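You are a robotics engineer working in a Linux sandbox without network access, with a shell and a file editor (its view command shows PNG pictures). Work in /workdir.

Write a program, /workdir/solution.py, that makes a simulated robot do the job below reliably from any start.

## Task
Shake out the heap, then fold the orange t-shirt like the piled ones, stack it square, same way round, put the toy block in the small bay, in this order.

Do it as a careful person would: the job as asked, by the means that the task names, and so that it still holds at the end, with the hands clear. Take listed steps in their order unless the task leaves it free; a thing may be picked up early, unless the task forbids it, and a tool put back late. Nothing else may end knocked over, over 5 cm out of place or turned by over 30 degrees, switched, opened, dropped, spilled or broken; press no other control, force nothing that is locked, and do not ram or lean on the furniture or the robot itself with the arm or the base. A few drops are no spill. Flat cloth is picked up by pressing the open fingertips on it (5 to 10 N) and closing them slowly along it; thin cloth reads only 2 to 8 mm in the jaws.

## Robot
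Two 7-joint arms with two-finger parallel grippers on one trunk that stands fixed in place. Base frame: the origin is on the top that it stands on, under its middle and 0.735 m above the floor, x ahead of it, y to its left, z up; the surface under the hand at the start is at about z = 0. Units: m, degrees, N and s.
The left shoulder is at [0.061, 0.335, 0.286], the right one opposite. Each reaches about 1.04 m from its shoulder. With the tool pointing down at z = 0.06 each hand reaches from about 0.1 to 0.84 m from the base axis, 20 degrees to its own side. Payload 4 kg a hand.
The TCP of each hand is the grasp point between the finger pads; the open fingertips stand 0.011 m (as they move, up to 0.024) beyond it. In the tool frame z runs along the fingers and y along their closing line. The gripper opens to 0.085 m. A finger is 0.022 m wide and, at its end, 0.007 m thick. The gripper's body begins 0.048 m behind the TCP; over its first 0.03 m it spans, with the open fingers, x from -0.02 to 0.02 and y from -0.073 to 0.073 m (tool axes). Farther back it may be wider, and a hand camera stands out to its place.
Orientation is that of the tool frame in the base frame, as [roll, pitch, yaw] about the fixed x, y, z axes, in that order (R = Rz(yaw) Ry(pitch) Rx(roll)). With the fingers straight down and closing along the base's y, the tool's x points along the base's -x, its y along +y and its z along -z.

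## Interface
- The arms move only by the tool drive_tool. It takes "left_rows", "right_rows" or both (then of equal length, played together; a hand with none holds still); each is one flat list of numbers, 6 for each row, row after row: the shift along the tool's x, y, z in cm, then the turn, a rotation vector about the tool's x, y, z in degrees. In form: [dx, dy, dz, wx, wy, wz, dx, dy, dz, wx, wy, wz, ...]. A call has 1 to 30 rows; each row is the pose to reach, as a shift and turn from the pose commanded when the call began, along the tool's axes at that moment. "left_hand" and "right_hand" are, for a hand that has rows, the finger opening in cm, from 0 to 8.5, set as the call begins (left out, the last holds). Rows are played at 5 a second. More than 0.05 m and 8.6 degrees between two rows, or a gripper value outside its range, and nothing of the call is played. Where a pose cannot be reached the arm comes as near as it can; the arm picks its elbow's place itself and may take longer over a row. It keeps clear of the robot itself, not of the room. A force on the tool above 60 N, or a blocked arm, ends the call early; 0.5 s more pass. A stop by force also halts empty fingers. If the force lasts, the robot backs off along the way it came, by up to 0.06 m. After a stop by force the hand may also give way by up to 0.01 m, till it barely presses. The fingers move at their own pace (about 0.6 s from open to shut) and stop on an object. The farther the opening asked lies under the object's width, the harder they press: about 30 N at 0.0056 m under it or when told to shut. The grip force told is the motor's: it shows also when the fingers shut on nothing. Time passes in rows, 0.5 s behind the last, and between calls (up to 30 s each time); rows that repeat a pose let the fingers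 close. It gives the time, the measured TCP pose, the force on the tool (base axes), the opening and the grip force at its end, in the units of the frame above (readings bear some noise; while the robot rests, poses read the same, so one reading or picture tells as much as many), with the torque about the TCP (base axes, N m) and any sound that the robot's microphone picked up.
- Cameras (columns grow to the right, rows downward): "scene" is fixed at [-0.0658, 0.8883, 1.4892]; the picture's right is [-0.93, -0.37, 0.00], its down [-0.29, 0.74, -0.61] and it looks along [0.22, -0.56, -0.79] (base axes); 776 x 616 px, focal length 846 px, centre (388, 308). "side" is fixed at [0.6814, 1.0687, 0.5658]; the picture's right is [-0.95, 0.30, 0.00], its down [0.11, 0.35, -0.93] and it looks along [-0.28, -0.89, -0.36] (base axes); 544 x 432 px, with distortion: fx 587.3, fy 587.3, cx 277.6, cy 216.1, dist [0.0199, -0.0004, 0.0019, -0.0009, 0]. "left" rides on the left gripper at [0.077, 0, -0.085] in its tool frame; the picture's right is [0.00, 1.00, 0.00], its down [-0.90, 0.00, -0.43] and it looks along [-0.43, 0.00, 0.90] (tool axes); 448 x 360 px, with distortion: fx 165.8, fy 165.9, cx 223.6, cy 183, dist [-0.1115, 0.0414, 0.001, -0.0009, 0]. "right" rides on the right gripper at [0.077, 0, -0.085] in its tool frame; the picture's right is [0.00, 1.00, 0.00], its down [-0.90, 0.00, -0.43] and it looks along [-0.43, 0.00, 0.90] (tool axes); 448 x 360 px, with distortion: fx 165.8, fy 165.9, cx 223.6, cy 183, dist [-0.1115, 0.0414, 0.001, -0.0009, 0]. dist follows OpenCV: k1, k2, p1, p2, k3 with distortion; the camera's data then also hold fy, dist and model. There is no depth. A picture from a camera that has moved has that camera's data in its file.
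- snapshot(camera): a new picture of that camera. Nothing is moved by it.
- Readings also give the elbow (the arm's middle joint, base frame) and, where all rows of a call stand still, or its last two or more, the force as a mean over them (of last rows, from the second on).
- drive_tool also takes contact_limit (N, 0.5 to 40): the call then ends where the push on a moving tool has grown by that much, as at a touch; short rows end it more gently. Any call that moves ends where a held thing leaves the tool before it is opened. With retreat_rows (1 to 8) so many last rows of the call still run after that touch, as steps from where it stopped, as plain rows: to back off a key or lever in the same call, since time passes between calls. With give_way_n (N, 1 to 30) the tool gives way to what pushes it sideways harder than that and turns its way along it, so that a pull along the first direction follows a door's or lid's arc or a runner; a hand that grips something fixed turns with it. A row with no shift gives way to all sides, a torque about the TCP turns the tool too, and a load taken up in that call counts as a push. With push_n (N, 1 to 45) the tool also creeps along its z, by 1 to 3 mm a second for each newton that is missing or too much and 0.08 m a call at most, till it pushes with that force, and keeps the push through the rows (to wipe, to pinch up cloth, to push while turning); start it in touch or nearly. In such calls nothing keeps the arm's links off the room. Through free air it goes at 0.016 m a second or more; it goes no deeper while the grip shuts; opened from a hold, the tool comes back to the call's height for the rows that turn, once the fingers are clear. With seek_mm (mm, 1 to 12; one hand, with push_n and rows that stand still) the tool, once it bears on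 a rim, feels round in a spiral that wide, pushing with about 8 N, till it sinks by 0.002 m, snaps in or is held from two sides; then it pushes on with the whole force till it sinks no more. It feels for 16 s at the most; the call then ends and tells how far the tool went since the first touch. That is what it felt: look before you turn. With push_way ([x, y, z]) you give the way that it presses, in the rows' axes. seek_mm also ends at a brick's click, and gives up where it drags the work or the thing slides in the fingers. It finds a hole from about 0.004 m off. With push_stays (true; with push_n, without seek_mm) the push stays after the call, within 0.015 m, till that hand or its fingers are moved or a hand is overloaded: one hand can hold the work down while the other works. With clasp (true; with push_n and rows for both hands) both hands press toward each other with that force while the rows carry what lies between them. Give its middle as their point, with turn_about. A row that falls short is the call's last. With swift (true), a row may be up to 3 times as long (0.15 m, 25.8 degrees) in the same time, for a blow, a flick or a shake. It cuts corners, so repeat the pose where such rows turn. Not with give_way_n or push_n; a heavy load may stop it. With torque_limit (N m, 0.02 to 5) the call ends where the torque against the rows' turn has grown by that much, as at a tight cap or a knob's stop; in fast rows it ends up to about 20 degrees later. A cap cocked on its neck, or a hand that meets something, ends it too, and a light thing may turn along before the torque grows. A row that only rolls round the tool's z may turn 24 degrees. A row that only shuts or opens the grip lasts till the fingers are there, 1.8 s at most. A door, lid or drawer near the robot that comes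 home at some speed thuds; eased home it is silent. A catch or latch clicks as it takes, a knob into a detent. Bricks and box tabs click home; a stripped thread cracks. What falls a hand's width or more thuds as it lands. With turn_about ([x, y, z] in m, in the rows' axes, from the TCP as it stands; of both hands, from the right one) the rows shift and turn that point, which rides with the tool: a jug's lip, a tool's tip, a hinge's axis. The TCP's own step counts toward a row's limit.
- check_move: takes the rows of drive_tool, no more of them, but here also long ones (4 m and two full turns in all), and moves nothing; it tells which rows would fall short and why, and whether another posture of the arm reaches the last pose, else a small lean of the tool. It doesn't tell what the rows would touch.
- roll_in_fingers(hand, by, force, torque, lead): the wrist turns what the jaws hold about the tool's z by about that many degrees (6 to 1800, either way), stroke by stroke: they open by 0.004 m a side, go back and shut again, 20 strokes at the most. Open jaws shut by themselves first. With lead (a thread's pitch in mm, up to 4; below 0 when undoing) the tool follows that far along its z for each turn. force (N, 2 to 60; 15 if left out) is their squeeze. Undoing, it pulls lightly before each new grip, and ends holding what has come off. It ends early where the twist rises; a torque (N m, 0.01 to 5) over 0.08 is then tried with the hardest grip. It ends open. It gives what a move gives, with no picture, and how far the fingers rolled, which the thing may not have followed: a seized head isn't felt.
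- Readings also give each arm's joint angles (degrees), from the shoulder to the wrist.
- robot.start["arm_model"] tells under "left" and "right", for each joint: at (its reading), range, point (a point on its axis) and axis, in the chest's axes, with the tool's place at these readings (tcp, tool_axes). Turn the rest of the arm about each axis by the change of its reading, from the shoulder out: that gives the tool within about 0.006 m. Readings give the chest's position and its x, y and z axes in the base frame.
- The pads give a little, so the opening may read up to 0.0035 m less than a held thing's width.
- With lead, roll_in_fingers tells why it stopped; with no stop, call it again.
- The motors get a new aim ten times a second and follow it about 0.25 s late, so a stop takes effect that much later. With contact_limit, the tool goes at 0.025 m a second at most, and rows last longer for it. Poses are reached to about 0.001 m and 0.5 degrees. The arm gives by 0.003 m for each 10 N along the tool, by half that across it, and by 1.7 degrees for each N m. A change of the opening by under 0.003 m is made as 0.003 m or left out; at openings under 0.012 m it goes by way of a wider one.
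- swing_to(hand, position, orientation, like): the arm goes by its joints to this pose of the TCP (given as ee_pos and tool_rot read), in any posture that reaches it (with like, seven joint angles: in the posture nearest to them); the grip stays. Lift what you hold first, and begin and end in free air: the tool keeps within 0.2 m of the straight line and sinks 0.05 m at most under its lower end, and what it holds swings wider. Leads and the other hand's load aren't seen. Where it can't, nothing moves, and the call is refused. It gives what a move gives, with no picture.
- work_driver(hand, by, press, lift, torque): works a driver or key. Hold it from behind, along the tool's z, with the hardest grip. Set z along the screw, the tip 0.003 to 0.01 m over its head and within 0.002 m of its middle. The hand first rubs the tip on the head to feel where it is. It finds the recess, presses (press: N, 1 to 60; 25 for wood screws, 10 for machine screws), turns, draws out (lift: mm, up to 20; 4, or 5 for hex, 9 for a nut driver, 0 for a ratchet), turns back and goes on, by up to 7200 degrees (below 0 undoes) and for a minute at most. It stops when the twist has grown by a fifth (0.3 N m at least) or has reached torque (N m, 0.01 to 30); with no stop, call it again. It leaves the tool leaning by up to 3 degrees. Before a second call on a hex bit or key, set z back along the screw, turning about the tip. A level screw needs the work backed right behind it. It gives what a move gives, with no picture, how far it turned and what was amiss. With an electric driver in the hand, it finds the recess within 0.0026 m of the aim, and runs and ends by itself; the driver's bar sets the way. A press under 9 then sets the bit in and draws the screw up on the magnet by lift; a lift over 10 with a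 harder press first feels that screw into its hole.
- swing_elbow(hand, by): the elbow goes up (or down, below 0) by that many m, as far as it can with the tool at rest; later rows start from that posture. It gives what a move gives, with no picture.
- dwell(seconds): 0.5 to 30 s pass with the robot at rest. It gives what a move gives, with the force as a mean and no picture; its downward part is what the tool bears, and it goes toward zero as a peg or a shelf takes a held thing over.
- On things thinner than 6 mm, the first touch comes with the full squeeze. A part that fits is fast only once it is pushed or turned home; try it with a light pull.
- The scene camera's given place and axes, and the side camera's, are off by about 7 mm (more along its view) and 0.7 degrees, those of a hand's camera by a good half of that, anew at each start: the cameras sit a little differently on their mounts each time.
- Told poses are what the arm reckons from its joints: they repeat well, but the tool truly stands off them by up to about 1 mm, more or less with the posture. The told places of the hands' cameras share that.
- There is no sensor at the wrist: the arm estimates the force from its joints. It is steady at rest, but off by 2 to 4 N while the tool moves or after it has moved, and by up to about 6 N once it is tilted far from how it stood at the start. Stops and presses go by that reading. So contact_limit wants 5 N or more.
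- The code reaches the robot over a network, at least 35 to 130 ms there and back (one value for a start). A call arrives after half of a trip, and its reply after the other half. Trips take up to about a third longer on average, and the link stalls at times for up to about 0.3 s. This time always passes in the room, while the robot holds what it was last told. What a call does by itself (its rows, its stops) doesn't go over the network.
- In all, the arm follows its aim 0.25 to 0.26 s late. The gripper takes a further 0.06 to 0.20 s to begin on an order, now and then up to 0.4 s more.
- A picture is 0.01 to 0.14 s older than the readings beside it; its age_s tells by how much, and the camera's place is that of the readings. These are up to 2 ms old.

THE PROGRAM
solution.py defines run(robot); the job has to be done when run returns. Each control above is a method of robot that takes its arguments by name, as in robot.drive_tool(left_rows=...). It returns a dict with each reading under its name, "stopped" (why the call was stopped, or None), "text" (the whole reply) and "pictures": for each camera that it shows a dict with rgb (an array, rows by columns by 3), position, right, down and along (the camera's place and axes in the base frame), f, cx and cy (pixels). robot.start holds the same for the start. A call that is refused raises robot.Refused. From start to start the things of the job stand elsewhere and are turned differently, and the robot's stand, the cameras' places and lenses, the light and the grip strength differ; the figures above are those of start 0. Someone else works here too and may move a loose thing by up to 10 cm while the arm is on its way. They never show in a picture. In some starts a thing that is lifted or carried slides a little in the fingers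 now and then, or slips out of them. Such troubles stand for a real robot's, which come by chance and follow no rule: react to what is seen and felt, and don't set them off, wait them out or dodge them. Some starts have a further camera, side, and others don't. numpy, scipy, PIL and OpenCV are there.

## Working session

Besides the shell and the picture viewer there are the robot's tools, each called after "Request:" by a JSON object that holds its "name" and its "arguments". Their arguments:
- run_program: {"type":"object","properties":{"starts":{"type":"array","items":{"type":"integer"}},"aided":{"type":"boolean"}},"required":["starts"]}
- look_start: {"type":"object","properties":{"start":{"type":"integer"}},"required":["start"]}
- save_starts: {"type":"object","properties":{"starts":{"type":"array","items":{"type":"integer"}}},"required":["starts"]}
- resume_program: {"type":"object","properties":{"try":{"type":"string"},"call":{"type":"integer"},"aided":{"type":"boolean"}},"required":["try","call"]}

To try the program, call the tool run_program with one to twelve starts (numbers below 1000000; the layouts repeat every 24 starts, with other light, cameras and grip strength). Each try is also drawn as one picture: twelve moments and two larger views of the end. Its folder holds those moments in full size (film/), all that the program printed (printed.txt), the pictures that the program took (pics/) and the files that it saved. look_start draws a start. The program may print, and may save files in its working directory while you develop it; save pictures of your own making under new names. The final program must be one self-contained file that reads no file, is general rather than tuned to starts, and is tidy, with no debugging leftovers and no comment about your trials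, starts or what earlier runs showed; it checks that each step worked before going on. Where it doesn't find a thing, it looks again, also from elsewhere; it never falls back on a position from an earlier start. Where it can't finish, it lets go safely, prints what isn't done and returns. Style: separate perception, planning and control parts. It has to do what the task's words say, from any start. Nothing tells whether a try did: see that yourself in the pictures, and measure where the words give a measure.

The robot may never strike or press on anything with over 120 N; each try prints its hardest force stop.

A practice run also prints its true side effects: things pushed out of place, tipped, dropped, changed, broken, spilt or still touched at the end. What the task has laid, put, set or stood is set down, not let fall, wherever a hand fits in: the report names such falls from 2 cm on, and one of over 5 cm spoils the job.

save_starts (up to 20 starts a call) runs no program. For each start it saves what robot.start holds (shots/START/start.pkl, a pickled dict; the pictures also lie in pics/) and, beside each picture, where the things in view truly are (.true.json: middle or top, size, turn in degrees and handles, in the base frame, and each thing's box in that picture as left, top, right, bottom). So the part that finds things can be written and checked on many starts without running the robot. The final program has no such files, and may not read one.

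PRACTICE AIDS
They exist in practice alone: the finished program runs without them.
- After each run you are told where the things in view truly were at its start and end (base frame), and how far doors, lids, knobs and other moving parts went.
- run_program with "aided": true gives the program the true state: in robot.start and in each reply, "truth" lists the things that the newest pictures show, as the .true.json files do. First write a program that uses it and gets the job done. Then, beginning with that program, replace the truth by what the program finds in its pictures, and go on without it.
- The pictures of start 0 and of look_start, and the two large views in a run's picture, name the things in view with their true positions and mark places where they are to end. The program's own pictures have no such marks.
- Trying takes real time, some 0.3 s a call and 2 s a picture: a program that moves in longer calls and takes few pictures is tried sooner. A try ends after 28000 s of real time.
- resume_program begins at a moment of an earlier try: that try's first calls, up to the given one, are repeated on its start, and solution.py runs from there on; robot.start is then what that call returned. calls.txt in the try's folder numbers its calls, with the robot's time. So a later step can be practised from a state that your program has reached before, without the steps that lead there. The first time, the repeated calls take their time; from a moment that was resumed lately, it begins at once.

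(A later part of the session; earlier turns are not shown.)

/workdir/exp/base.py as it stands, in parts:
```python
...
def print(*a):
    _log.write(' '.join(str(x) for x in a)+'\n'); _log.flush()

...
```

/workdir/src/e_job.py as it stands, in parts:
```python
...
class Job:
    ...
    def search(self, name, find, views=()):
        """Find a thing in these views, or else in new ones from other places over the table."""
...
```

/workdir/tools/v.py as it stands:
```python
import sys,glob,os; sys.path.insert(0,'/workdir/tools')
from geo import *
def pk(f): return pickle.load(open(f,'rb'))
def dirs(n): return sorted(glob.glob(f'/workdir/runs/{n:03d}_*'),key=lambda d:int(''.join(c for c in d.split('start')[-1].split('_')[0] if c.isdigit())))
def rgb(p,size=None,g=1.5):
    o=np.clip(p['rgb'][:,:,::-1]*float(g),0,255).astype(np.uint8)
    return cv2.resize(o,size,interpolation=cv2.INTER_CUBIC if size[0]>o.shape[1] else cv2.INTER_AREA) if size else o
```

View /workdir/out/b.png

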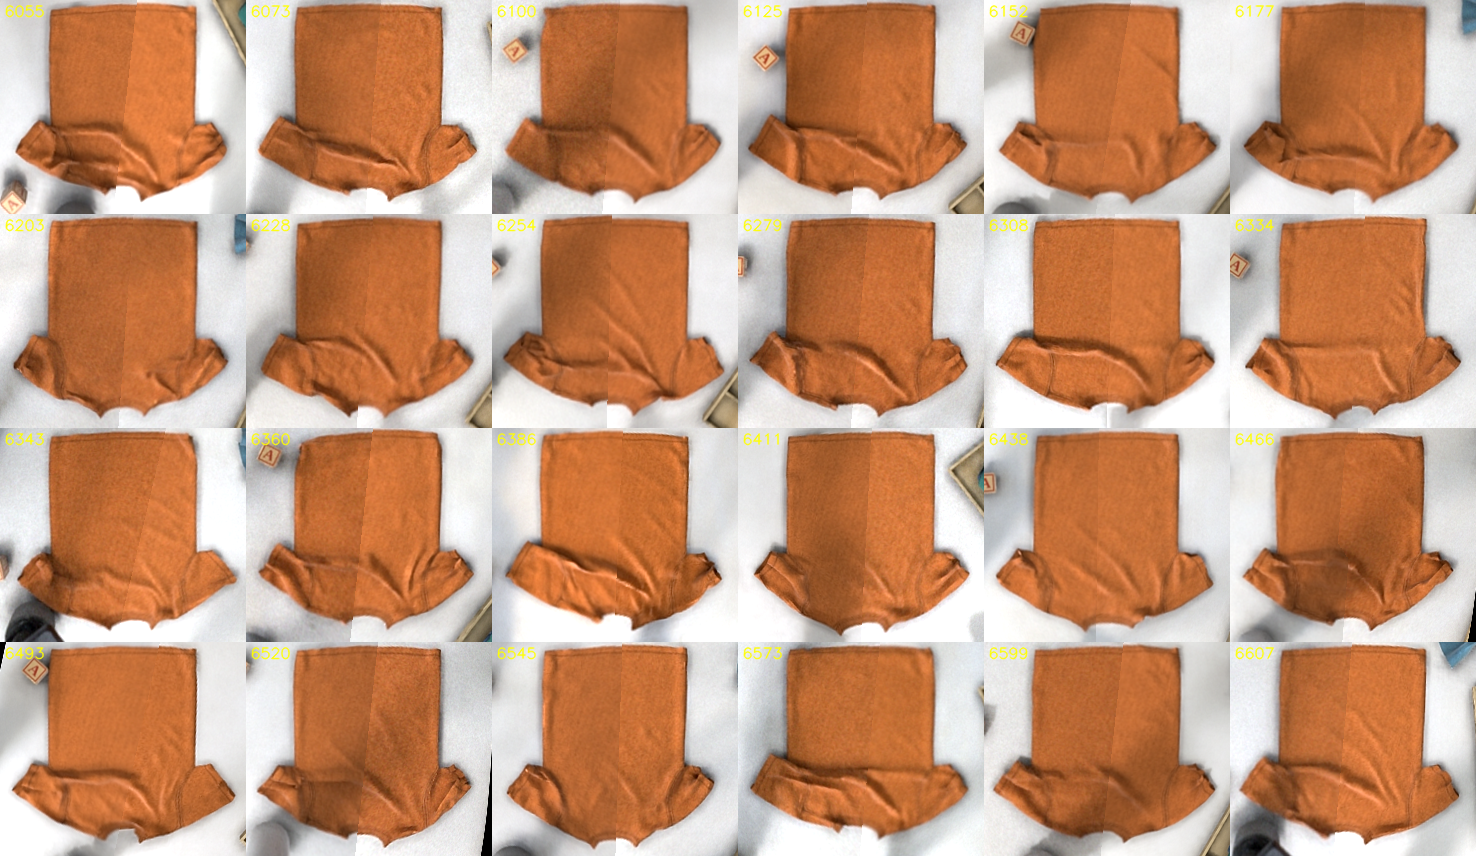

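```bash
cd /workdir && python -m tools.opened 33 | cut -c1-200; python - <<'EOF'
import re,glob
for d in sorted(glob.glob('/workdir/runs/033_*')):
    L=open(d+'/log.txt').read().split('\n'); out=[]; on=False
    for i,l in enumerate(L):
        if l.startswith('flap strain'): on=True
        elif re.match(r'\w+ strain',l): on=False
        if on and 'drive_tool' in l:
            a=re.search(r'\[(.*?)\] \[(.*?)\] w (\S+) (\S+)',L[i+1]); b=re.search(r'\[(.*?)\] \[(.*?)\] w (\S+) (\S+)',L[i+2])
            out.append('%.1f/%.1f'%(1000*float(a[3]),1000*float(b[3])))
    print(d[-4:],' '.join(out))
EOF
d=runs/033_start5472; n=$(grep -n "^flap strain" $d/log.txt | head -1 | cut -d: -f1); sed -n "$n,+45p" $d/log.txt | cut -c1-200
```

```text
5472  0 len 0.406 w 0.317 shoulders [-0.389 -0.401 -0.419 -0.401 -0.409 -0.396 -0.385] cuffs [-0.312  0.245] [-0.318 -0.232] hem moved [-0.039  0.012] turn 3
5498  2 len 0.397 w 0.321 shoulders [-0.37  -0.383 -0.401 -0.393 -0.417 -0.399 -0.385] cuffs [-0.306  0.244] [-0.316 -0.237] hem moved [-0.044  0.016] turn 4
5523  3 len 0.396 w 0.314 shoulders [-0.363 -0.385 -0.402 -0.388 -0.408 -0.395 -0.382] cuffs [-0.304  0.223] [-0.3   -0.225] hem moved [-0.04   0.016] turn 3
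5550  6 len 0.403 w 0.312 shoulders [-0.386 -0.394 -0.408 -0.399 -0.415 -0.403 -0.39 ] cuffs [-0.316  0.236] [-0.313 -0.232] hem moved [-0.032  0.011] turn 2
5602 10 len 0.396 w 0.314 shoulders [-0.367 -0.385 -0.401 -0.394 -0.413 -0.402 -0.39 ] cuffs [-0.3    0.235] [-0.313 -0.225] hem moved [-0.036  0.013] turn 3
5629 13 len 0.408 w 0.312 shoulders [-0.383 -0.392 -0.41  -0.408 -0.428 -0.398 -0.39 ] cuffs [-0.309  0.234] [-0.315 -0.236] hem moved [-0.046  0.009] turn 3
5656 16 len 0.410 w 0.316 shoulders [-0.385 -0.392 -0.412 -0.41  -0.428 -0.399 -0.379] cuffs [-0.3    0.176] [-0.288 -0.225] hem moved [-0.048  0.014] turn 4
5681 17 len 0.396 w 0.322 shoulders [-0.374 -0.385 -0.4   -0.394 -0.414 -0.389 -0.383] cuffs [-0.32   0.243] [-0.306 -0.235] hem moved [-0.041 -0.003] turn -1
5706 18 len 0.402 w 0.319 shoulders [-0.377 -0.389 -0.407 -0.4   -0.415 -0.401 -0.391] cuffs [-0.308  0.244] [-0.314 -0.231] hem moved [-0.039  0.002] turn 1
5731 19 len 0.402 w 0.319 shoulders [-0.374 -0.387 -0.407 -0.397 -0.415 -0.399 -0.386] cuffs [-0.305  0.239] [-0.299 -0.215] hem moved [-0.04   0.002] turn 2
5757 21 len 0.404 w 0.314 shoulders [-0.382 -0.395 -0.413 -0.399 -0.416 -0.393 -0.386] cuffs [-0.314  0.24 ] [-0.288 -0.21 ] hem moved [-0.051  0.008] turn 1
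5472 27.9/27.9 27.9/27.9 27.9/27.9 27.9/27.9 4.4/2.7 3.7/2.7 3.7/2.7 19.7/19.7
5498 27.9/28.5 27.9/28.5 27.9/28.5 27.9/28.5 2.8/3.1 2.8/3.1 3.1/3.1 20.1/20.1
5523 28.5/27.5 2.9/3.5 2.9/3.2 2.9/3.2 19.5/20.5
5550 28.0/28.4 28.0/28.4 28.0/28.4 28.0/28.4 2.4/3.6 2.4/3.6 2.4/3.6 20.4/19.6
5575 35.2/35.5 35.2/35.5 35.2/35.5 35.2/35.5 35.2/35.5 35.2/35.5 35.2/35.5 35.2/35.5 35.2/35.5 35.2/35.5 35.2/35.5 35.2/35.5 35.2/35.5 35.2/35.5 35.2/35.5 35.2/35.5 35.2/35.5 35.2/35.5 35.2/35.5 35.2/35.5 35.2/35.5 35.2/35.5
5602 28.0/27.6 28.0/27.6 28.0/27.6 28.0/27.6 2.4/3.6 2.4/3.6 2.4/3.6 20.4/19.6
5629 28.1/27.5 2.3/3.2 2.3/3.2 2.3/3.2 20.3/20.0
5656 28.5/28.0 28.5/28.0 28.5/28.0 2.9/2.9 2.9/2.9 2.9/2.9 19.5/19.5
5681 27.6/27.9 27.6/27.9 27.6/27.9 27.6/27.9 2.5/3.2 2.5/3.2 2.5/3.2 20.3/19.9
5706 27.7/27.7 27.7/27.7 27.7/27.7 28.1/27.7 2.2/3.2 2.2/3.2 2.2/3.2 20.2/20.2
5731 28.1/28.1 28.1/28.1 28.1/28.1 28.3/28.1 1.9/2.4 1.9/2.4 1.9/2.4 19.9/20.4
5757 27.5/28.5 1.9/3.5 1.9/3.5 1.9/3.5 20.0/19.5 28.0/28.5 28.0/28.5 28.0/28.5 28.0/28.5 6.4/3.2 2.4/3.2 2.4/3.2 20.3/20.3
flap strain 0 choices 3 clear 3
   #36 check_move 19 {} t None real 1 None
      check every row is in reach
     l 78:-1,1 43:0,1 7:0,1 -27:0,0 -63:0,0 -63:0,0 -63:0,0 -63:0,0 -63:0,0* -63:-4,-3 -63:-2,-1 -63:1,1 -63:3,2 -63:6,4 -63:4,14 -63:4,14 -63:4,14 -63:-5,9 -63:-5,9
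     r -65:-3,6 -64:-2,4 -64:-1,3 -63:-1,1 -63:0,0 -63:0,0 -63:0,0 -63:0,0 -63:0,0* -63:-4,-3 -63:-2,-1 -63:1,1 -63:3,2 -63:-3,-1 -63:-9,-4 -63:-9,-4 -63:-9,-4 -63:-9,-4 -63:-9,-4
     elbows_up False 
   #37 drive_tool 9 {'left_hand': 2.8, 'right_hand': 2.8} t 86.7 real 2 None
      l [0.3634, 0.132, 0.2774] [-1.1, 0.8, 0.3] w 0.0279 0.0 [ 42  10  11 101  -1  70 -92]
      r [0.4635, -0.0743, 0.2785] [-0.7, -0.6, -0.6] w 0.0279 0.1 [ 28  24  -2  81  -5  74 -93]
      off [-0.4 -0.  -0.3] [-0.2 -0.8 -0.3]
   #38 drive_tool 8 {'left_hand': 2.8, 'right_hand': 2.8} t 88.9 real 3 None
      l [0.357, 0.1315, 0.2092] [-0.6, -2.2, 0.4] w 0.0279 0.0 [ 39  14   6 110  -1  57 -46]
      r [0.4609, -0.0677, 0.2106] [-0.2, 0.5, 0.7] w 0.0279 0.0 [ 30  28  -1  89  -4  63 -94]
      off [ 0.3 -0.1 -0.4] [-0.3 -0.  -0.1]
   #39 drive_tool 8 {'left_hand': 2.8, 'right_hand': 2.8} t 91.0 real 3 None
      l [0.3491, 0.1314, 0.1412] [-0.7, -0.2, 0.4] w 0.0279 0.0 [ 32  20  -4 118   2  43  -3]
      r [0.4584, -0.0615, 0.142] [1.1, 0.7, 0.4] w 0.0279 0.0 [ 33  33   0  94  -2  53 -96]
      off [-0.5  0.2 -0.4] [-0.4  0.4 -0.6]
   #40 drive_tool 8 {'left_hand': 2.8, 'right_hand': 2.8} t 93.2 real 7 None
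      l [0.3454, 0.1311, 0.0292] [-0.6, 0.4, 0.7] w 0.0279 0.0 [ 29  35  -7 125  12  21  17]
      r [0.4572, -0.0579, 0.0302] [0.0, -0.5, 1.0] w 0.0279 0.1 [ 34  44   0  99   1  37 -98]
      off [0.2 0.1 0.2] [-0.   0.4  0.2]
   #41 drive_tool 1 {'left_hand': 0, 'right_hand': 0} t 98.7 real 66 None
      l [0.345, 0.131, 0.0293] [-1.3, -0.8, 2.2] w 0.0044 19.0 [ 29  35  -7 125  12  21  17]
      r [0.4572, -0.0579, 0.0302] [-0.1, 0.2, 1.3] w 0.0027 4.9 [ 34  44   0  99   1  37 -98]
      off [-0.2 -0.   0.3] [-0.   0.4  0.2]
   #42 drive_tool 6 {} t 101.0 real 55 None
      l [0.2237, 0.0609, 0.0938] [-0.6, 0.4, -0.7] w 0.0037 31.0 [ 53  23 -10 128  12  31  -9]
      r [0.33, -0.1326, 0.0976] [1.4, 0.7, 0.7] w 0.0027 4.0 [  36   22    0  126    0   29 -100]
      off [-0.4  0.  -0.1] [ 0.2 -0.6  0. ]
   #43 drive_tool 5 {} t 102.5 real 36 None
      l [0.1507, 0.014, 0.0317] [-1.2, 0.4, 3.0] w 0.0037 30.5 [ 76  39  -5 116  15  40 -30]
      r [0.2581, -0.1737, 0.03] [-0.1, 0.3, 0.9] w 0.0027 4.1 [ 34  33  -2 133  -2  24 -97]
      off [-0.4  0.1  0.8] [-0.5  0.   0.6]
   #44 drive_tool 6 {'left_hand': 2.0, 'right_hand': 2.0} t 104.5 real 15 None
      l [0.1238, -0.0017, 0.081] [-0.6, 0.5, 1.8] w 0.0197 0.0 [ 66  32 -15 115   7  44 -21]
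      r [0.2273, -0.1918, 0.0794] [0.4, 1.3, -0.3] w 0.0197 0.0 [ 33  22  -4 137  -2  31 -98]
      off [0.1 0.6 0.4] [-0.1 -0.  -0. ]
= spread None cpu 0.2
s1 strain 0 choices 4 clear 4
     l -27:-3,6 7:-2,3 43:0,-1 78:2,-4 114:-1,2
     r -63:-8,-2 -64:-7,1 -64:-6,3 -65:-4,5 -66:-3,7
     elbows_up True 
   #45 drive_tool 10 {'left_hand': 2.0, 'right_hand': 2.0} t 107.1 real 4 None
      l [0.2058, 0.0436, 0.1716] [-1.1, -0.4, 1.2] w 0.0197 0.1 [ 64  15   1 117   0  52 -58]
      r [0.3074, -0.1546, 0.1718] [-1.3, -0.3, 0.0] w 0.0197 0.1 [ 29  15  -3 118  -3  53 -94]
```

View /workdir/out/b.png

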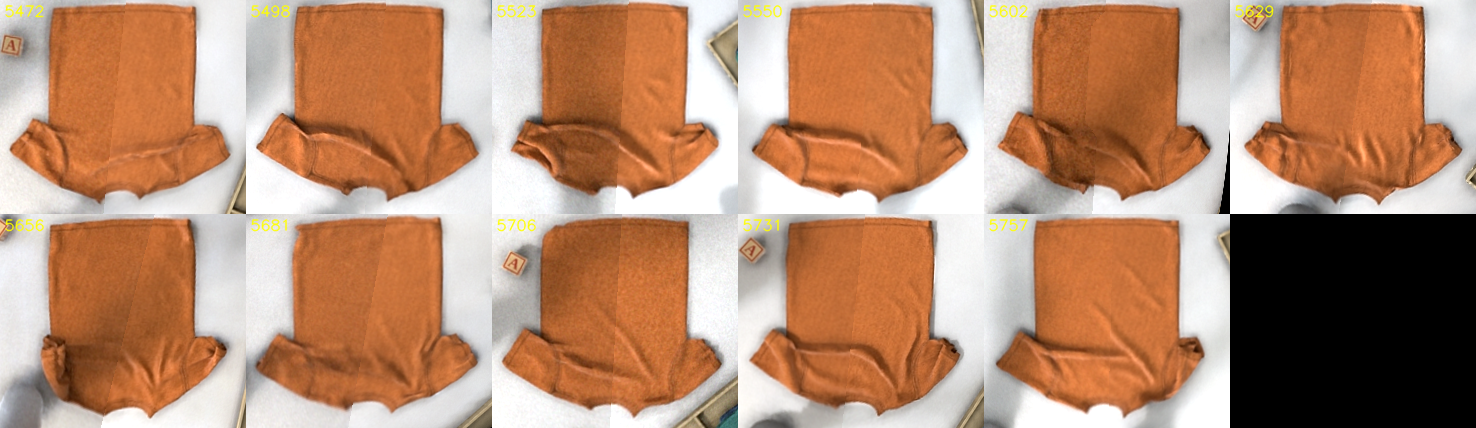

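```bash
cd /workdir && cat tools/pinches.py | head -40; for r in 022 023 024 026 027 028 030 032 033; do echo -n "$r: "; grep -h "SEAM_HEIGHT\b.*=\|seam" src_$r/c_plan.py | head -3 | cut -c1-170; done; for r in 24 25 26 27 28 29 30 31 32 33 34; do d=$(ls -d runs/0${r}_* | head -1); echo "$r $(grep -m1 '^tune' $d/log.txt | cut -c1-400)"; done; ls exp
```

```text
"""python -m tools.pinches RUN..: openings at each flap pinch and the lie after it"""
import glob,re,sys,numpy as np
for run in sys.argv[1:]:
  for f in sorted(glob.glob('/workdir/runs/%s_start*/log.txt'%run)):
    L=open(f).read().split('\n'); tag=''; got={'left':[],'right':[]}; after=''; n=int(f.split('start')[1].split('/')[0]); before=''
    for i,l in enumerate(L):
        m=re.match(r'(\w+) strain',l)
        if m: tag=m[1]
        m=re.search(r'drive_tool 1 \{(.*?)\}',l)
        if tag=='flap' and m and re.search(r"_hand': 0(,|$)",m[1]):
            for k,h in enumerate(got):
                if h in m[1]: got[h].append('%.1f'%(1000*float(re.search(r'w (\S+)',L[i+1+k])[1])))
        if l.startswith('= is_spread'):
            if got['left']: after=re.search(r'(True|False).*(len \S+ twist \S+)',l); after=after and after[1]+' '+after[2]; break
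            before=re.search(r'len \S+',l); before=before and before[0]
    print(run,n,n%24,before,'L',*got['left'],'R',*got['right'],'|',after)
022: def open_collar(shirt, seams):
    grips = {hand: seams[hand] - inset * shirt.axes[0] for hand in HANDS}
        seams = {hand: laid.at(-0.195, 0.02 + SHOULDER_GRIP * SIDE[hand]) for hand in HANDS}
023: def open_collar(shirt, seams):
    grips = {hand: seams[hand] - inset * shirt.axes[0] for hand in HANDS}
        seams = {hand: laid.at(-0.195, 0.02 + SHOULDER_GRIP * SIDE[hand]) for hand in HANDS}
024: def open_collar(shirt, seams):
    grips = {hand: seams[hand] - inset * shirt.axes[0] for hand in HANDS}
        seams = {hand: laid.at(-0.195, 0.02 + SHOULDER_GRIP * SIDE[hand]) for hand in HANDS}
026: def open_collar(shirt, seams):
    grips = {hand: seams[hand] - inset * shirt.axes[0] for hand in HANDS}
        seams = {hand: laid.at(-0.195, 0.02 + SHOULDER_GRIP * SIDE[hand]) for hand in HANDS}
027: def open_collar(shirt, seams):
    grips = {hand: seams[hand] - inset * shirt.axes[0] for hand in HANDS}
        seams = {hand: laid.at(-0.195, 0.02 + SHOULDER_GRIP * SIDE[hand]) for hand in HANDS}
028: def open_collar(shirt, seams):
    grips = {hand: seams[hand] - inset * shirt.axes[0] for hand in HANDS}
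        seams = {hand: laid.at(-0.195, 0.02 + SHOULDER_GRIP * SIDE[hand]) for hand in HANDS}
030: def open_collar(shirt, seams):
    grips = {hand: seams[hand] - insets[hand] * shirt.axes[0] for hand in HANDS}
        seams = {hand: laid.at(-0.195, 0.02 + SHOULDER_GRIP * SIDE[hand]) for hand in HANDS}
032: def open_collar(shirt, seams):
    grips = {hand: seams[hand] - insets[hand] * shirt.axes[0] for hand in HANDS}
        seams = {hand: laid.at(-0.195, 0.02 + SHOULDER_GRIP * SIDE[hand]) for hand in HANDS}
033: SEAM_HEIGHT, SEAM_INSET = {"left": 0.005, "right": 0.006}, {"left": 0.009, "right": 0.013}
def open_collar(shirt, seams):
    grips = {hand: seams[hand] - SEAM_INSET[hand] * shirt.axes[0] for hand in HANDS}
24 tune {'flap': (0.006, 0, 0.016, 0.028), 'drawn': 0.045, 'creases': {1: (0.093, 0.08), -1: (0.091, 0.067)}, 'side_slack': 0.016, 'side_stroke': ((0, 0), (0.002, 0), (0.015, 0.014), (0.02, 0.05)), 'half_over': 0.006, 'carry_land': 0.01, 'carry_lean': 15, 'carry_stroke': ((0, 0), (0.002, 0), (0.02, 0.012), (0.03, 0.05))}
25 tune {'heap': {'left': (-0.012, -0.002, 0, -15), 'right': (0.007, -0.022, -114, 20)}, 'flap': (0.006, 0, 0.016, 0.028), 'drawn': 0.045, 'creases': {1: (0.093, 0.08), -1: (0.091, 0.067)}, 'side_slack': 0.016, 'side_stroke': ((0, 0), (0.002, 0), (0.015, 0.014), (0.02, 0.05)), 'half_over': 0.006, 'carry_land': 0.01, 'carry_lean': 15, 'carry_stroke': ((0, 0), (0.002, 0), (0.02, 0.012), (0.03, 0.05))}
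26 tune {'heap': {'left': (-0.008, -0.015, -41, -15), 'right': (0.007, -0.022, -114, 20)}, 'flap': (0.006, 0, 0.016, 0.028), 'drawn': 0.045, 'creases': {1: (0.093, 0.08), -1: (0.091, 0.067)}, 'side_slack': 0.016, 'side_stroke': ((0, 0), (0.002, 0), (0.015, 0.014), (0.02, 0.05)), 'half_over': 0.006, 'carry_land': 0.01, 'carry_lean': 15, 'carry_stroke': ((0, 0), (0.002, 0), (0.02, 0.012), (0.03, 0.05))
27 tune {'heap': {'left': (-0.012, -0.002, 0, -15, 125), 'right': (0.007, -0.022, -114, 20, -90)}, 'flap': (0.006, 0, 0.016, 0.028), 'drawn': 0.045, 'creases': {1: (0.093, 0.08), -1: (0.091, 0.067)}, 'side_slack': 0.016, 'side_stroke': ((0, 0), (0.002, 0), (0.015, 0.014), (0.02, 0.05)), 'half_over': 0.006, 'carry_land': 0.01, 'carry_lean': 15, 'carry_stroke': ((0, 0), (0.002, 0), (0.02, 0.012), (0.03
28 tune {'heap': {'left': (-0.012, -0.002, 0, -15, 125), 'right': (0.007, -0.022, -114, 20, -90)}, 'flap': (0.006, 0, 0.016, 0.028), 'drawn': 0.045, 'creases': {1: (0.088, 0.08), -1: (0.087, 0.077)}, 'side_slack': 0.016, 'side_stroke': ((0, 0), (0.002, 0), (0.015, 0.014), (0.02, 0.05)), 'half_over': 0.006, 'carry_land': 0.01, 'carry_lean': 15, 'carry_stroke': ((0, 0), (0.002, 0), (0.02, 0.012), (0.03
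29 tune {'heap': {'left': (-0.012, -0.002, 0, -15, 125), 'right': (0.007, -0.022, -114, 20, -90)}, 'flap': (0.006, {'left': 0.009, 'right': 0.016}, 0.028), 'creases': {1: (0.09, 0.078), -1: (0.089, 0.075)}, 'side_slack': 0.016, 'side_stroke': ((0, 0), (0.002, 0), (0.015, 0.014), (0.02, 0.05)), 'half_over': 0.006, 'carry_land': 0.01, 'carry_lean': 15, 'carry_stroke': ((0, 0), (0.002, 0), (0.02, 0.012)
30 tune {'heap': {'left': (-0.012, -0.002, 0, -15, 125), 'right': (0.007, -0.022, -114, 20, -90)}, 'flap': (0.005, {'left': 0.009, 'right': 0.009}, 0.028), 'creases': {1: (0.09, 0.078), -1: (0.089, 0.075)}, 'side_slack': 0.016, 'side_stroke': ((0, 0), (0.002, 0), (0.015, 0.014), (0.02, 0.05)), 'half_over': 0.006, 'carry_land': 0.01, 'carry_lean': 15, 'carry_stroke': ((0, 0), (0.002, 0), (0.02, 0.012)
31 tune {'heap': {'left': (-0.012, -0.002, 0, -15, 125), 'right': (0.007, -0.022, -114, 20, -90)}, 'flap': {'left': (0.005, 0.009), 'right': (0.006, 0.013)}, 'creases': {1: (0.087, 0.077), -1: (0.093, 0.082)}, 'side_slack': 0.016, 'side_stroke': ((0, 0), (0.002, 0), (0.015, 0.014), (0.02, 0.05)), 'travel': 0.378, 'carry_land': 0.01, 'carry_lean': 15, 'carry_stroke': ((0, 0), (0.002, 0), (0.02, 0.012)
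32 tune {'heap': {'left': (-0.012, -0.002, 0, -15, 125), 'right': (0.007, -0.022, -114, 20, -90)}, 'flap': {'left': (0.005, 0.009), 'right': (0.006, 0.013)}, 'creases': {1: (0.082, 0.09), -1: (0.088, 0.094)}, 'side_slack': 0.016, 'side_stroke': ((0, 0), (0.002, 0), (0.015, 0.014), (0.02, 0.05)), 'travel': 0.357, 'carry_land': 0.01, 'carry_lean': 15, 'carry_stroke': ((0, 0), (0.002, 0), (0.02, 0.012),
33 tune {1: (0.084, 0.083), -1: (0.09, 0.087)} 0.355 {'left': 0.005, 'right': 0.006} {'left': 0.009, 'right': 0.013}
34 tune {'SEAM_HEIGHT': {'left': 0.005, 'right': 0.006}, 'SEAM_INSET': {'left': 0.009, 'right': 0.013}, 'HEM_TRAVEL': 0.355, 'CREASES': {1: (0.086, 0.086), -1: (0.091, 0.09)}, 'STACK_AHEAD': 0.081, 'STACK_LEFT': 0.002, 'STACK_UP': 0.01, 'STACK_LEAN': 15, 'STACK_INSET': 0.012, 'STACK_Z': 0.001, 'STACK_OPEN': 0.05, 'STACK_STROKE': ((0, 0), (0.002, 0), (0.02, 0.012), (0.03, 0.05))}
base.py
dbg.py
dry.py
dry2.py
e1.py
e2.py
e3.py
e4.py
job5.py
rooms.py
vary0.py
vary10.py
vary11.py
vary16.py
vary17.py
vary18.py
vary19.py
vary22.py
vary23.py
vary24.py
vary25.py
vary26.py
vary27.py
vary28.py
vary29.py
vary30.py
vary31.py
vary32.py
vary34.py
```

```bash
cd /workdir && for v in 27 28 29 30 31; do echo "--- vary$v"; grep -n "flap" exp/vary$v.py | cut -c1-260; done; python - <<'EOF'
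import glob,re
for run in ('027','028','029','030','031','032','033','034'):
  for f in sorted(glob.glob('/workdir/runs/%s_start*/log.txt'%run)):
    txt=open(f).read(); L=txt.split('\n'); tag=''; got={'left':[],'right':[]}; after=''; n=int(f.split('start')[1].split('/')[0]); before=''
    fl=re.search(r"'flap': (\(.*?\{.*?\}.*?\)|\{.*?\}|\(.*?\))",L[0] if L[0].startswith('tune') else [l for l in L if l.startswith('tune')][0]); fl=fl[1].replace("'left'",'l').replace("'right'",'r').replace('0.00','').replace('0.0','') if fl else ''
    for i,l in enumerate(L):
        m=re.match(r'(\w+) strain',l)
        if m: tag=m[1]
        m=re.search(r'drive_tool 1 \{(.*?)\}',l)
        if tag=='flap' and m and re.search(r"_hand': 0(,|$)",m[1]):
            for k,h in enumerate(got):
                if h in m[1]: got[h].append('%.1f'%(1000*float(re.search(r'w (\S+)',L[i+1+k])[1])))
        if l.startswith('= is_spread'):
            if got['left']: after=re.search(r'(True|False).*(len \S+ twist \S+)',l); after=after and after[1][0]+' '+after[2][4:]; break
            before=re.search(r'len (\S+)',l); before=before and before[1]
    print(run[1:],'%2d'%(n%24),fl,before,'L',*got['left'],'R',*got['right'],'|',after)
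EOF
```

```text
--- vary27
--- vary28
--- vary29
5:    DEEPER, TUNE['flap'][1]['left'] = LEFT[k % 3]
--- vary30
4:    DEEPER, TUNE['flap'][1]['right'] = [(0, 0.009), (-0.001, 0.013)][k % 2]
--- vary31
3:    TUNE['flap']['left'] = [(0.005, 0.009), (0.005, 0.007)][k % 2]
27  8 (6, 0, 16, 28), 'drawn': 45, 'creases': {1: (93, 8), -1: (91, 67)}, 'side_slack': 16, 'side_stroke': ((0, 0) 0.272 L 0.0 2.4 R 3.5 | T 0.400 twist -0
27  7 (6, 0, 16, 28), 'drawn': 45, 'creases': {1: (93, 8), -1: (91, 67)}, 'side_slack': 16, 'side_stroke': ((0, 0) 0.276 L 2.7 R 2.7 | T 0.390 twist 1
27  3 (6, 0, 16, 28), 'drawn': 45, 'creases': {1: (93, 8), -1: (91, 67)}, 'side_slack': 16, 'side_stroke': ((0, 0) 0.277 L 0.8 1.9 R 3.2 | T 0.406 twist 3
27 16 (6, 0, 16, 28), 'drawn': 45, 'creases': {1: (93, 8), -1: (91, 67)}, 'side_slack': 16, 'side_stroke': ((0, 0) 0.280 L 2.0 R 2.9 | T 0.392 twist 4
27  6 (6, 0, 16, 28), 'drawn': 45, 'creases': {1: (93, 8), -1: (91, 67)}, 'side_slack': 16, 'side_stroke': ((0, 0) 0.283 L 0.0 2.1 R 3.6 | T 0.402 twist 1
27 18 (6, 0, 16, 28), 'drawn': 45, 'creases': {1: (93, 8), -1: (91, 67)}, 'side_slack': 16, 'side_stroke': ((0, 0) 0.282 L 2.4 R 3.2 | T 0.400 twist 4
27  1 (6, 0, 16, 28), 'drawn': 45, 'creases': {1: (93, 8), -1: (91, 67)}, 'side_slack': 16, 'side_stroke': ((0, 0) 0.283 L 4.1 R 3.2 | T 0.409 twist 0
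27 16 (6, 0, 16, 28), 'drawn': 45, 'creases': {1: (93, 8), -1: (91, 67)}, 'side_slack': 16, 'side_stroke': ((0, 0) 0.277 L 2.4 R 2.4 | T 0.404 twist 2
27  7 (6, 0, 16, 28), 'drawn': 45, 'creases': {1: (93, 8), -1: (91, 67)}, 'side_slack': 16, 'side_stroke': ((0, 0) 0.276 L 1.9 R 3.2 | T 0.395 twist 3
27  3 (6, 0, 16, 28), 'drawn': 45, 'creases': {1: (93, 8), -1: (91, 67)}, 'side_slack': 16, 'side_stroke': ((0, 0) 0.279 L 2.1 R 3.2 | T 0.391 twist 1
27  8 (6, 0, 16, 28), 'drawn': 45, 'creases': {1: (93, 8), -1: (91, 67)}, 'side_slack': 16, 'side_stroke': ((0, 0) 0.280 L 0.3 0.0 3.3 R 2.3 | T 0.388 twist 2
27  6 (6, 0, 16, 28), 'drawn': 45, 'creases': {1: (93, 8), -1: (91, 67)}, 'side_slack': 16, 'side_stroke': ((0, 0) 0.276 L 2.4 R 2.4 | T 0.390 twist 3
28  7 (6, 0, 16, 28), 'drawn': 45, 'creases': {1: (88, 8), -1: (87, 77)}, 'side_slack': 16, 'side_stroke': ((0, 0) 0.277 L 2.0 R 2.4 | T 0.400 twist 0
28 23 (6, 0, 16, 28), 'drawn': 45, 'creases': {1: (88, 84), -1: (87, 83)}, 'side_slack': 16, 'side_stroke': ((0, 0) 0.270 L 2.4 R 2.7 | T 0.384 twist 4
28  2 (6, 0, 16, 28), 'drawn': 45, 'creases': {1: (88, 8), -1: (87, 77)}, 'side_slack': 16, 'side_stroke': ((0, 0) 0.282 L 0.8 0.0 2.0 R 3.6 | T 0.394 twist -0
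28 16 (6, 0, 16, 28), 'drawn': 45, 'creases': {1: (88, 84), -1: (87, 83)}, 'side_slack': 16, 'side_stroke': ((0, 0) 0.273 L 0.0 1.1 2.4 R 3.3 | T 0.396 twist 3
28 17 (6, 0, 16, 28), 'drawn': 45, 'creases': {1: (88, 8), -1: (87, 77)}, 'side_slack': 16, 'side_stroke': ((0, 0) 0.279 L 2.7 R 2.4 | T 0.393 twist 2
28  3 (6, 0, 16, 28), 'drawn': 45, 'creases': {1: (88, 84), -1: (87, 83)}, 'side_slack': 16, 'side_stroke': ((0, 0) None L R | 
28  4 (6, 0, 16, 28), 'drawn': 45, 'creases': {1: (88, 8), -1: (87, 77)}, 'side_slack': 16, 'side_stroke': ((0, 0) 0.280 L 0.0 1.7 R 1.9 | F 0.326 twist 4
28  5 (6, 0, 16, 28), 'drawn': 45, 'creases': {1: (88, 84), -1: (87, 83)}, 'side_slack': 16, 'side_stroke': ((0, 0) 0.275 L 2.0 R 3.6 | T 0.396 twist 1
28 12 (6, 0, 16, 28), 'drawn': 45, 'creases': {1: (88, 8), -1: (87, 77)}, 'side_slack': 16, 'side_stroke': ((0, 0) 0.276 L 2.4 R 3.2 | T 0.397 twist -0
28  8 (6, 0, 16, 28), 'drawn': 45, 'creases': {1: (88, 84), -1: (87, 83)}, 'side_slack': 16, 'side_stroke': ((0, 0) 0.284 L 0.0 2.4 R 1.9 | T 0.385 twist -1
28 20 (6, 0, 16, 28), 'drawn': 45, 'creases': {1: (88, 8), -1: (87, 77)}, 'side_slack': 16, 'side_stroke': ((0, 0) 0.281 L 2.1 R 2.3 | T 0.404 twist -1
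28 21 (6, 0, 16, 28), 'drawn': 45, 'creases': {1: (88, 84), -1: (87, 83)}, 'side_slack': 16, 'side_stroke': ((0, 0) 0.279 L 2.4 R 3.2 | T 0.400 twist -0
29  3 (6, {l: 9, r: 16}, 28) 0.282 L 2.2 R 4.1 | T 0.411 twist -0
29  7 (6, {l: 13, r: 16}, 28) 0.276 L 1.3 1.6 R 1.9 | F 0.299 twist 1
29 10 (6, {l: 5, r: 16}, 28) 0.282 L 2.0 R 2.4 | T 0.405 twist 1
29 16 (6, {l: 9, r: 16}, 28) 0.281 L 2.5 R 3.6 | T 0.404 twist 3
29 23 (6, {l: 13, r: 16}, 28) 0.278 L 2.4 R 2.7 | T 0.401 twist -2
29  4 (6, {l: 5, r: 16}, 28) 0.274 L 1.9 R 3.1 | T 0.395 twist -0
29  3 (6, {l: 9, r: 16}, 28) 0.279 L 2.5 R 1.9 | T 0.411 twist 0
29 14 (6, {l: 13, r: 16}, 28) 0.275 L 2.4 R 2.4 | T 0.406 twist 1
29  7 (6, {l: 5, r: 16}, 28) 0.270 L 2.4 R 2.0 | T 0.397 twist 0
29  1 (6, {l: 9, r: 16}, 28) 0.277 L 2.4 R 3.6 | T 0.400 twist 0
29 18 (6, {l: 13, r: 16}, 28) 0.269 L 2.5 R 3.1 | T 0.395 twist -1
29  3 (6, {l: 5, r: 16}, 28) 0.278 L 1.9 R 2.9 | T 0.402 twist 1
30  7 (5, {l: 9, r: 9}, 28) 0.269 L 4.0 R 2.0 | T 0.414 twist 0
30  7 (5, {l: 9, r: 13}, 28) 0.278 L 2.7 R 2.7 | T 0.412 twist 1
30  3 (5, {l: 9, r: 9}, 28) 0.275 L 2.7 R 3.6 | T 0.393 twist 1
30 16 (5, {l: 9, r: 13}, 28) 0.279 L 2.0 R 2.0 | T 0.401 twist 1
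30 23 (5, {l: 9, r: 9}, 28) 0.275 L 2.4 R 5.2 | F 0.341 twist -8
30 10 (5, {l: 9, r: 13}, 28) 0.269 L 2.4 R 2.8 | T 0.414 twist -2
30  0 (5, {l: 9, r: 9}, 28) 0.281 L 2.3 R 3.6 | F 0.327 twist 7
30  6 (5, {l: 9, r: 13}, 28) 0.279 L 2.0 R 3.2 | T 0.410 twist -0
30  9 (5, {l: 9, r: 9}, 28) 0.286 L 2.4 R 3.3 | T 0.404 twist -1
30 13 (5, {l: 9, r: 13}, 28) 0.279 L 2.4 R 2.7 | T 0.397 twist 1
30 19 (5, {l: 9, r: 9}, 28) 0.271 L 2.0 R 3.2 | T 0.412 twist -1
30 22 (5, {l: 9, r: 13}, 28) 0.272 L 2.5 R 3.2 | T 0.400 twist -0
31  2 {l: (5, 9), r: (6, 13)} 0.280 L 1.9 R 3.6 | T 0.396 twist 1
31  3 {l: (5, 7), r: (6, 13)} 0.272 L 2.4 R 3.2 | T 0.400 twist -0
31  6 {l: (5, 9), r: (6, 13)} 0.280 L 2.4 R 3.9 | T 0.394 twist 0
31  7 {l: (5, 7), r: (6, 13)} 0.264 L 2.2 R 1.9 | T 0.395 twist 0
31 10 {l: (5, 9), r: (6, 13)} 0.279 L 2.4 R 2.8 | T 0.397 twist -1
31 16 {l: (5, 7), r: (6, 13)} 0.280 L 3.2 R 3.2 | T 0.414 twist -1
31 17 {l: (5, 9), r: (6, 13)} 0.277 L 2.4 R 2.7 | T 0.405 twist -0
31 18 {l: (5, 7), r: (6, 13)} 0.277 L 2.0 R 2.9 | T 0.407 twist -1
31 19 {l: (5, 9), r: (6, 13)} 0.279 L 2.5 R 3.1 | T 0.395 twist 1
31 21 {l: (5, 7), r: (6, 13)} 0.281 L 2.0 R 3.6 | T 0.402 twist -0
31 23 {l: (5, 9), r: (6, 13)} 0.279 L 3.2 R 3.6 | F 0.338 twist -9
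31  0 {l: (5, 7), r: (6, 13)} 0.275 L 2.0 R 2.5 | T 0.397 twist 2
32  1 {l: (5, 9), r: (6, 13)} 0.282 L 3.5 R 3.5 | F 0.366 twist 7
32  4 {l: (45, 9), r: (6, 13)} 0.287 L 0.0 2.0 R 3.3 | T 0.393 twist -0
32  5 {l: (4, 1), r: (6, 13)} 0.277 L 2.2 R 3.6 | T 0.400 twist 1
32  8 {l: (5, 9), r: (6, 13)} 0.281 L 3.2 R 2.9 | T 0.415 twist -1
32  9 {l: (45, 9), r: (6, 13)} 0.279 L 1.9 R 3.2 | T 0.402 twist 1
32 11 {l: (4, 1), r: (6, 13)} 0.284 L 2.3 R 2.9 | T 0.400 twist 2
32 12 {l: (5, 9), r: (6, 13)} 0.281 L 1.5 2.8 R 3.2 | F 0.340 twist 6
32 14 {l: (45, 9), r: (6, 13)} 0.279 L 0.0 1.6 2.0 R 2.0 | T 0.393 twist -0
32 15 {l: (4, 1), r: (6, 13)} 0.282 L 2.4 R 2.7 | T 0.400 twist 0
32 20 {l: (5, 9), r: (6, 13)} 0.279 L 3.2 R 4.9 | T 0.403 twist -0
32 22 {l: (45, 9), r: (6, 13)} 0.271 L 3.3 R 2.1 | T 0.385 twist 0
32 23 {l: (4, 1), r: (6, 13)} 0.282 L 1.9 R 2.5 | T 0.389 twist -2
33  0  0.280 L 4.4 R 2.7 | T 0.407 twist 2
33  2  0.280 L 2.8 R 3.1 | T 0.398 twist 2
33  3  0.280 L 2.9 R 3.5 | T 0.397 twist -1
33  6  0.271 L 2.4 R 3.6 | T 0.401 twist 0
33  7  0.275 L R | 
33 10  0.280 L 2.4 R 3.6 | T 0.397 twist 2
33 13  0.267 L 2.3 R 3.2 | T 0.409 twist 1
33 16  0.268 L 2.9 R 2.9 | T 0.408 twist -2
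33 17  0.266 L 2.5 R 3.2 | T 0.398 twist -1
33 18  0.276 L 2.2 R 3.2 | T 0.402 twist 1
33 19  0.277 L 1.9 R 2.4 | T 0.402 twist -0
33 21  0.274 L 1.9 R 3.5 | F 0.347 twist -5
34  1  0.280 L 2.9 R 3.2 | T 0.411 twist -3
34  4  0.286 L 2.1 R 3.2 | T 0.412 twist 1
34  5  0.280 L 2.3 R 3.4 | T 0.399 twist 1
34  7  0.275 L 2.7 R 3.5 | T 0.403 twist 0
34  8  0.281 L 1.9 R 2.5 | T 0.402 twist -1
34  9  0.285 L 2.4 R 3.5 | T 0.399 twist 3
34 11  0.275 L 2.4 R 2.7 | T 0.402 twist 1
34 12  0.276 L 2.3 R 3.6 | T 0.400 twist -0
34 14  0.271 L 2.0 R 2.4 | T 0.399 twist 0
34 15  0.269 L 2.6 R 2.9 | T 0.403 twist -3
34 20  0.277 L 2.3 R 3.1 | T 0.404 twist -1
34 23  0.276 L 2.7 R 3.1 | T 0.412 twist 1
```

```bash
cd /workdir && cmp solution.py out/solution_036.py && echo same && wc -l solution.py && ls && ls src tools
```

```text
same
1462 solution.py
build.sh
exp
out
pics
runs
shots
solution.py
src
src_009
src_010
src_014
src_017
src_018
src_019
src_022
src_023
src_024
src_026
src_027
src_028
src_030
src_032
src_033
src_034
src_035
src_035pre
src_036
start0
tools
src:
a_head.py
b_see.py
c_plan.py
d_ctl.py
e_job.py

tools:
blockfind.py
cal.py
cal2.py
chain.py
collar.py
crease.py
cyc.py
drawn.py
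dry.py
ease.py
fin.py
first.py
flap.py
flap2.py
flaps16.py
flapsbig.py
flapsort.py
flare.py
geo.py
grips.py
half.py
halfcost.py
heapgrip.py
hem.py
hemlat.py
joints.py
judge.py
kin.py
lateral.py
looks.py
mock.py
mock2.py
mont.py
neck.py
neckrow.py
opened.py
overlay.py
pinches.py
place.py
place_old.py
ref.py
remain.py
rooms.py
rr.py
s.py
s_old.py
seq.py
shoulder.py
side.py
sidefolds.py
sides.py
skew.py
st.py
stages.py
strips.py
swivel.py
v.py
widths.py
```

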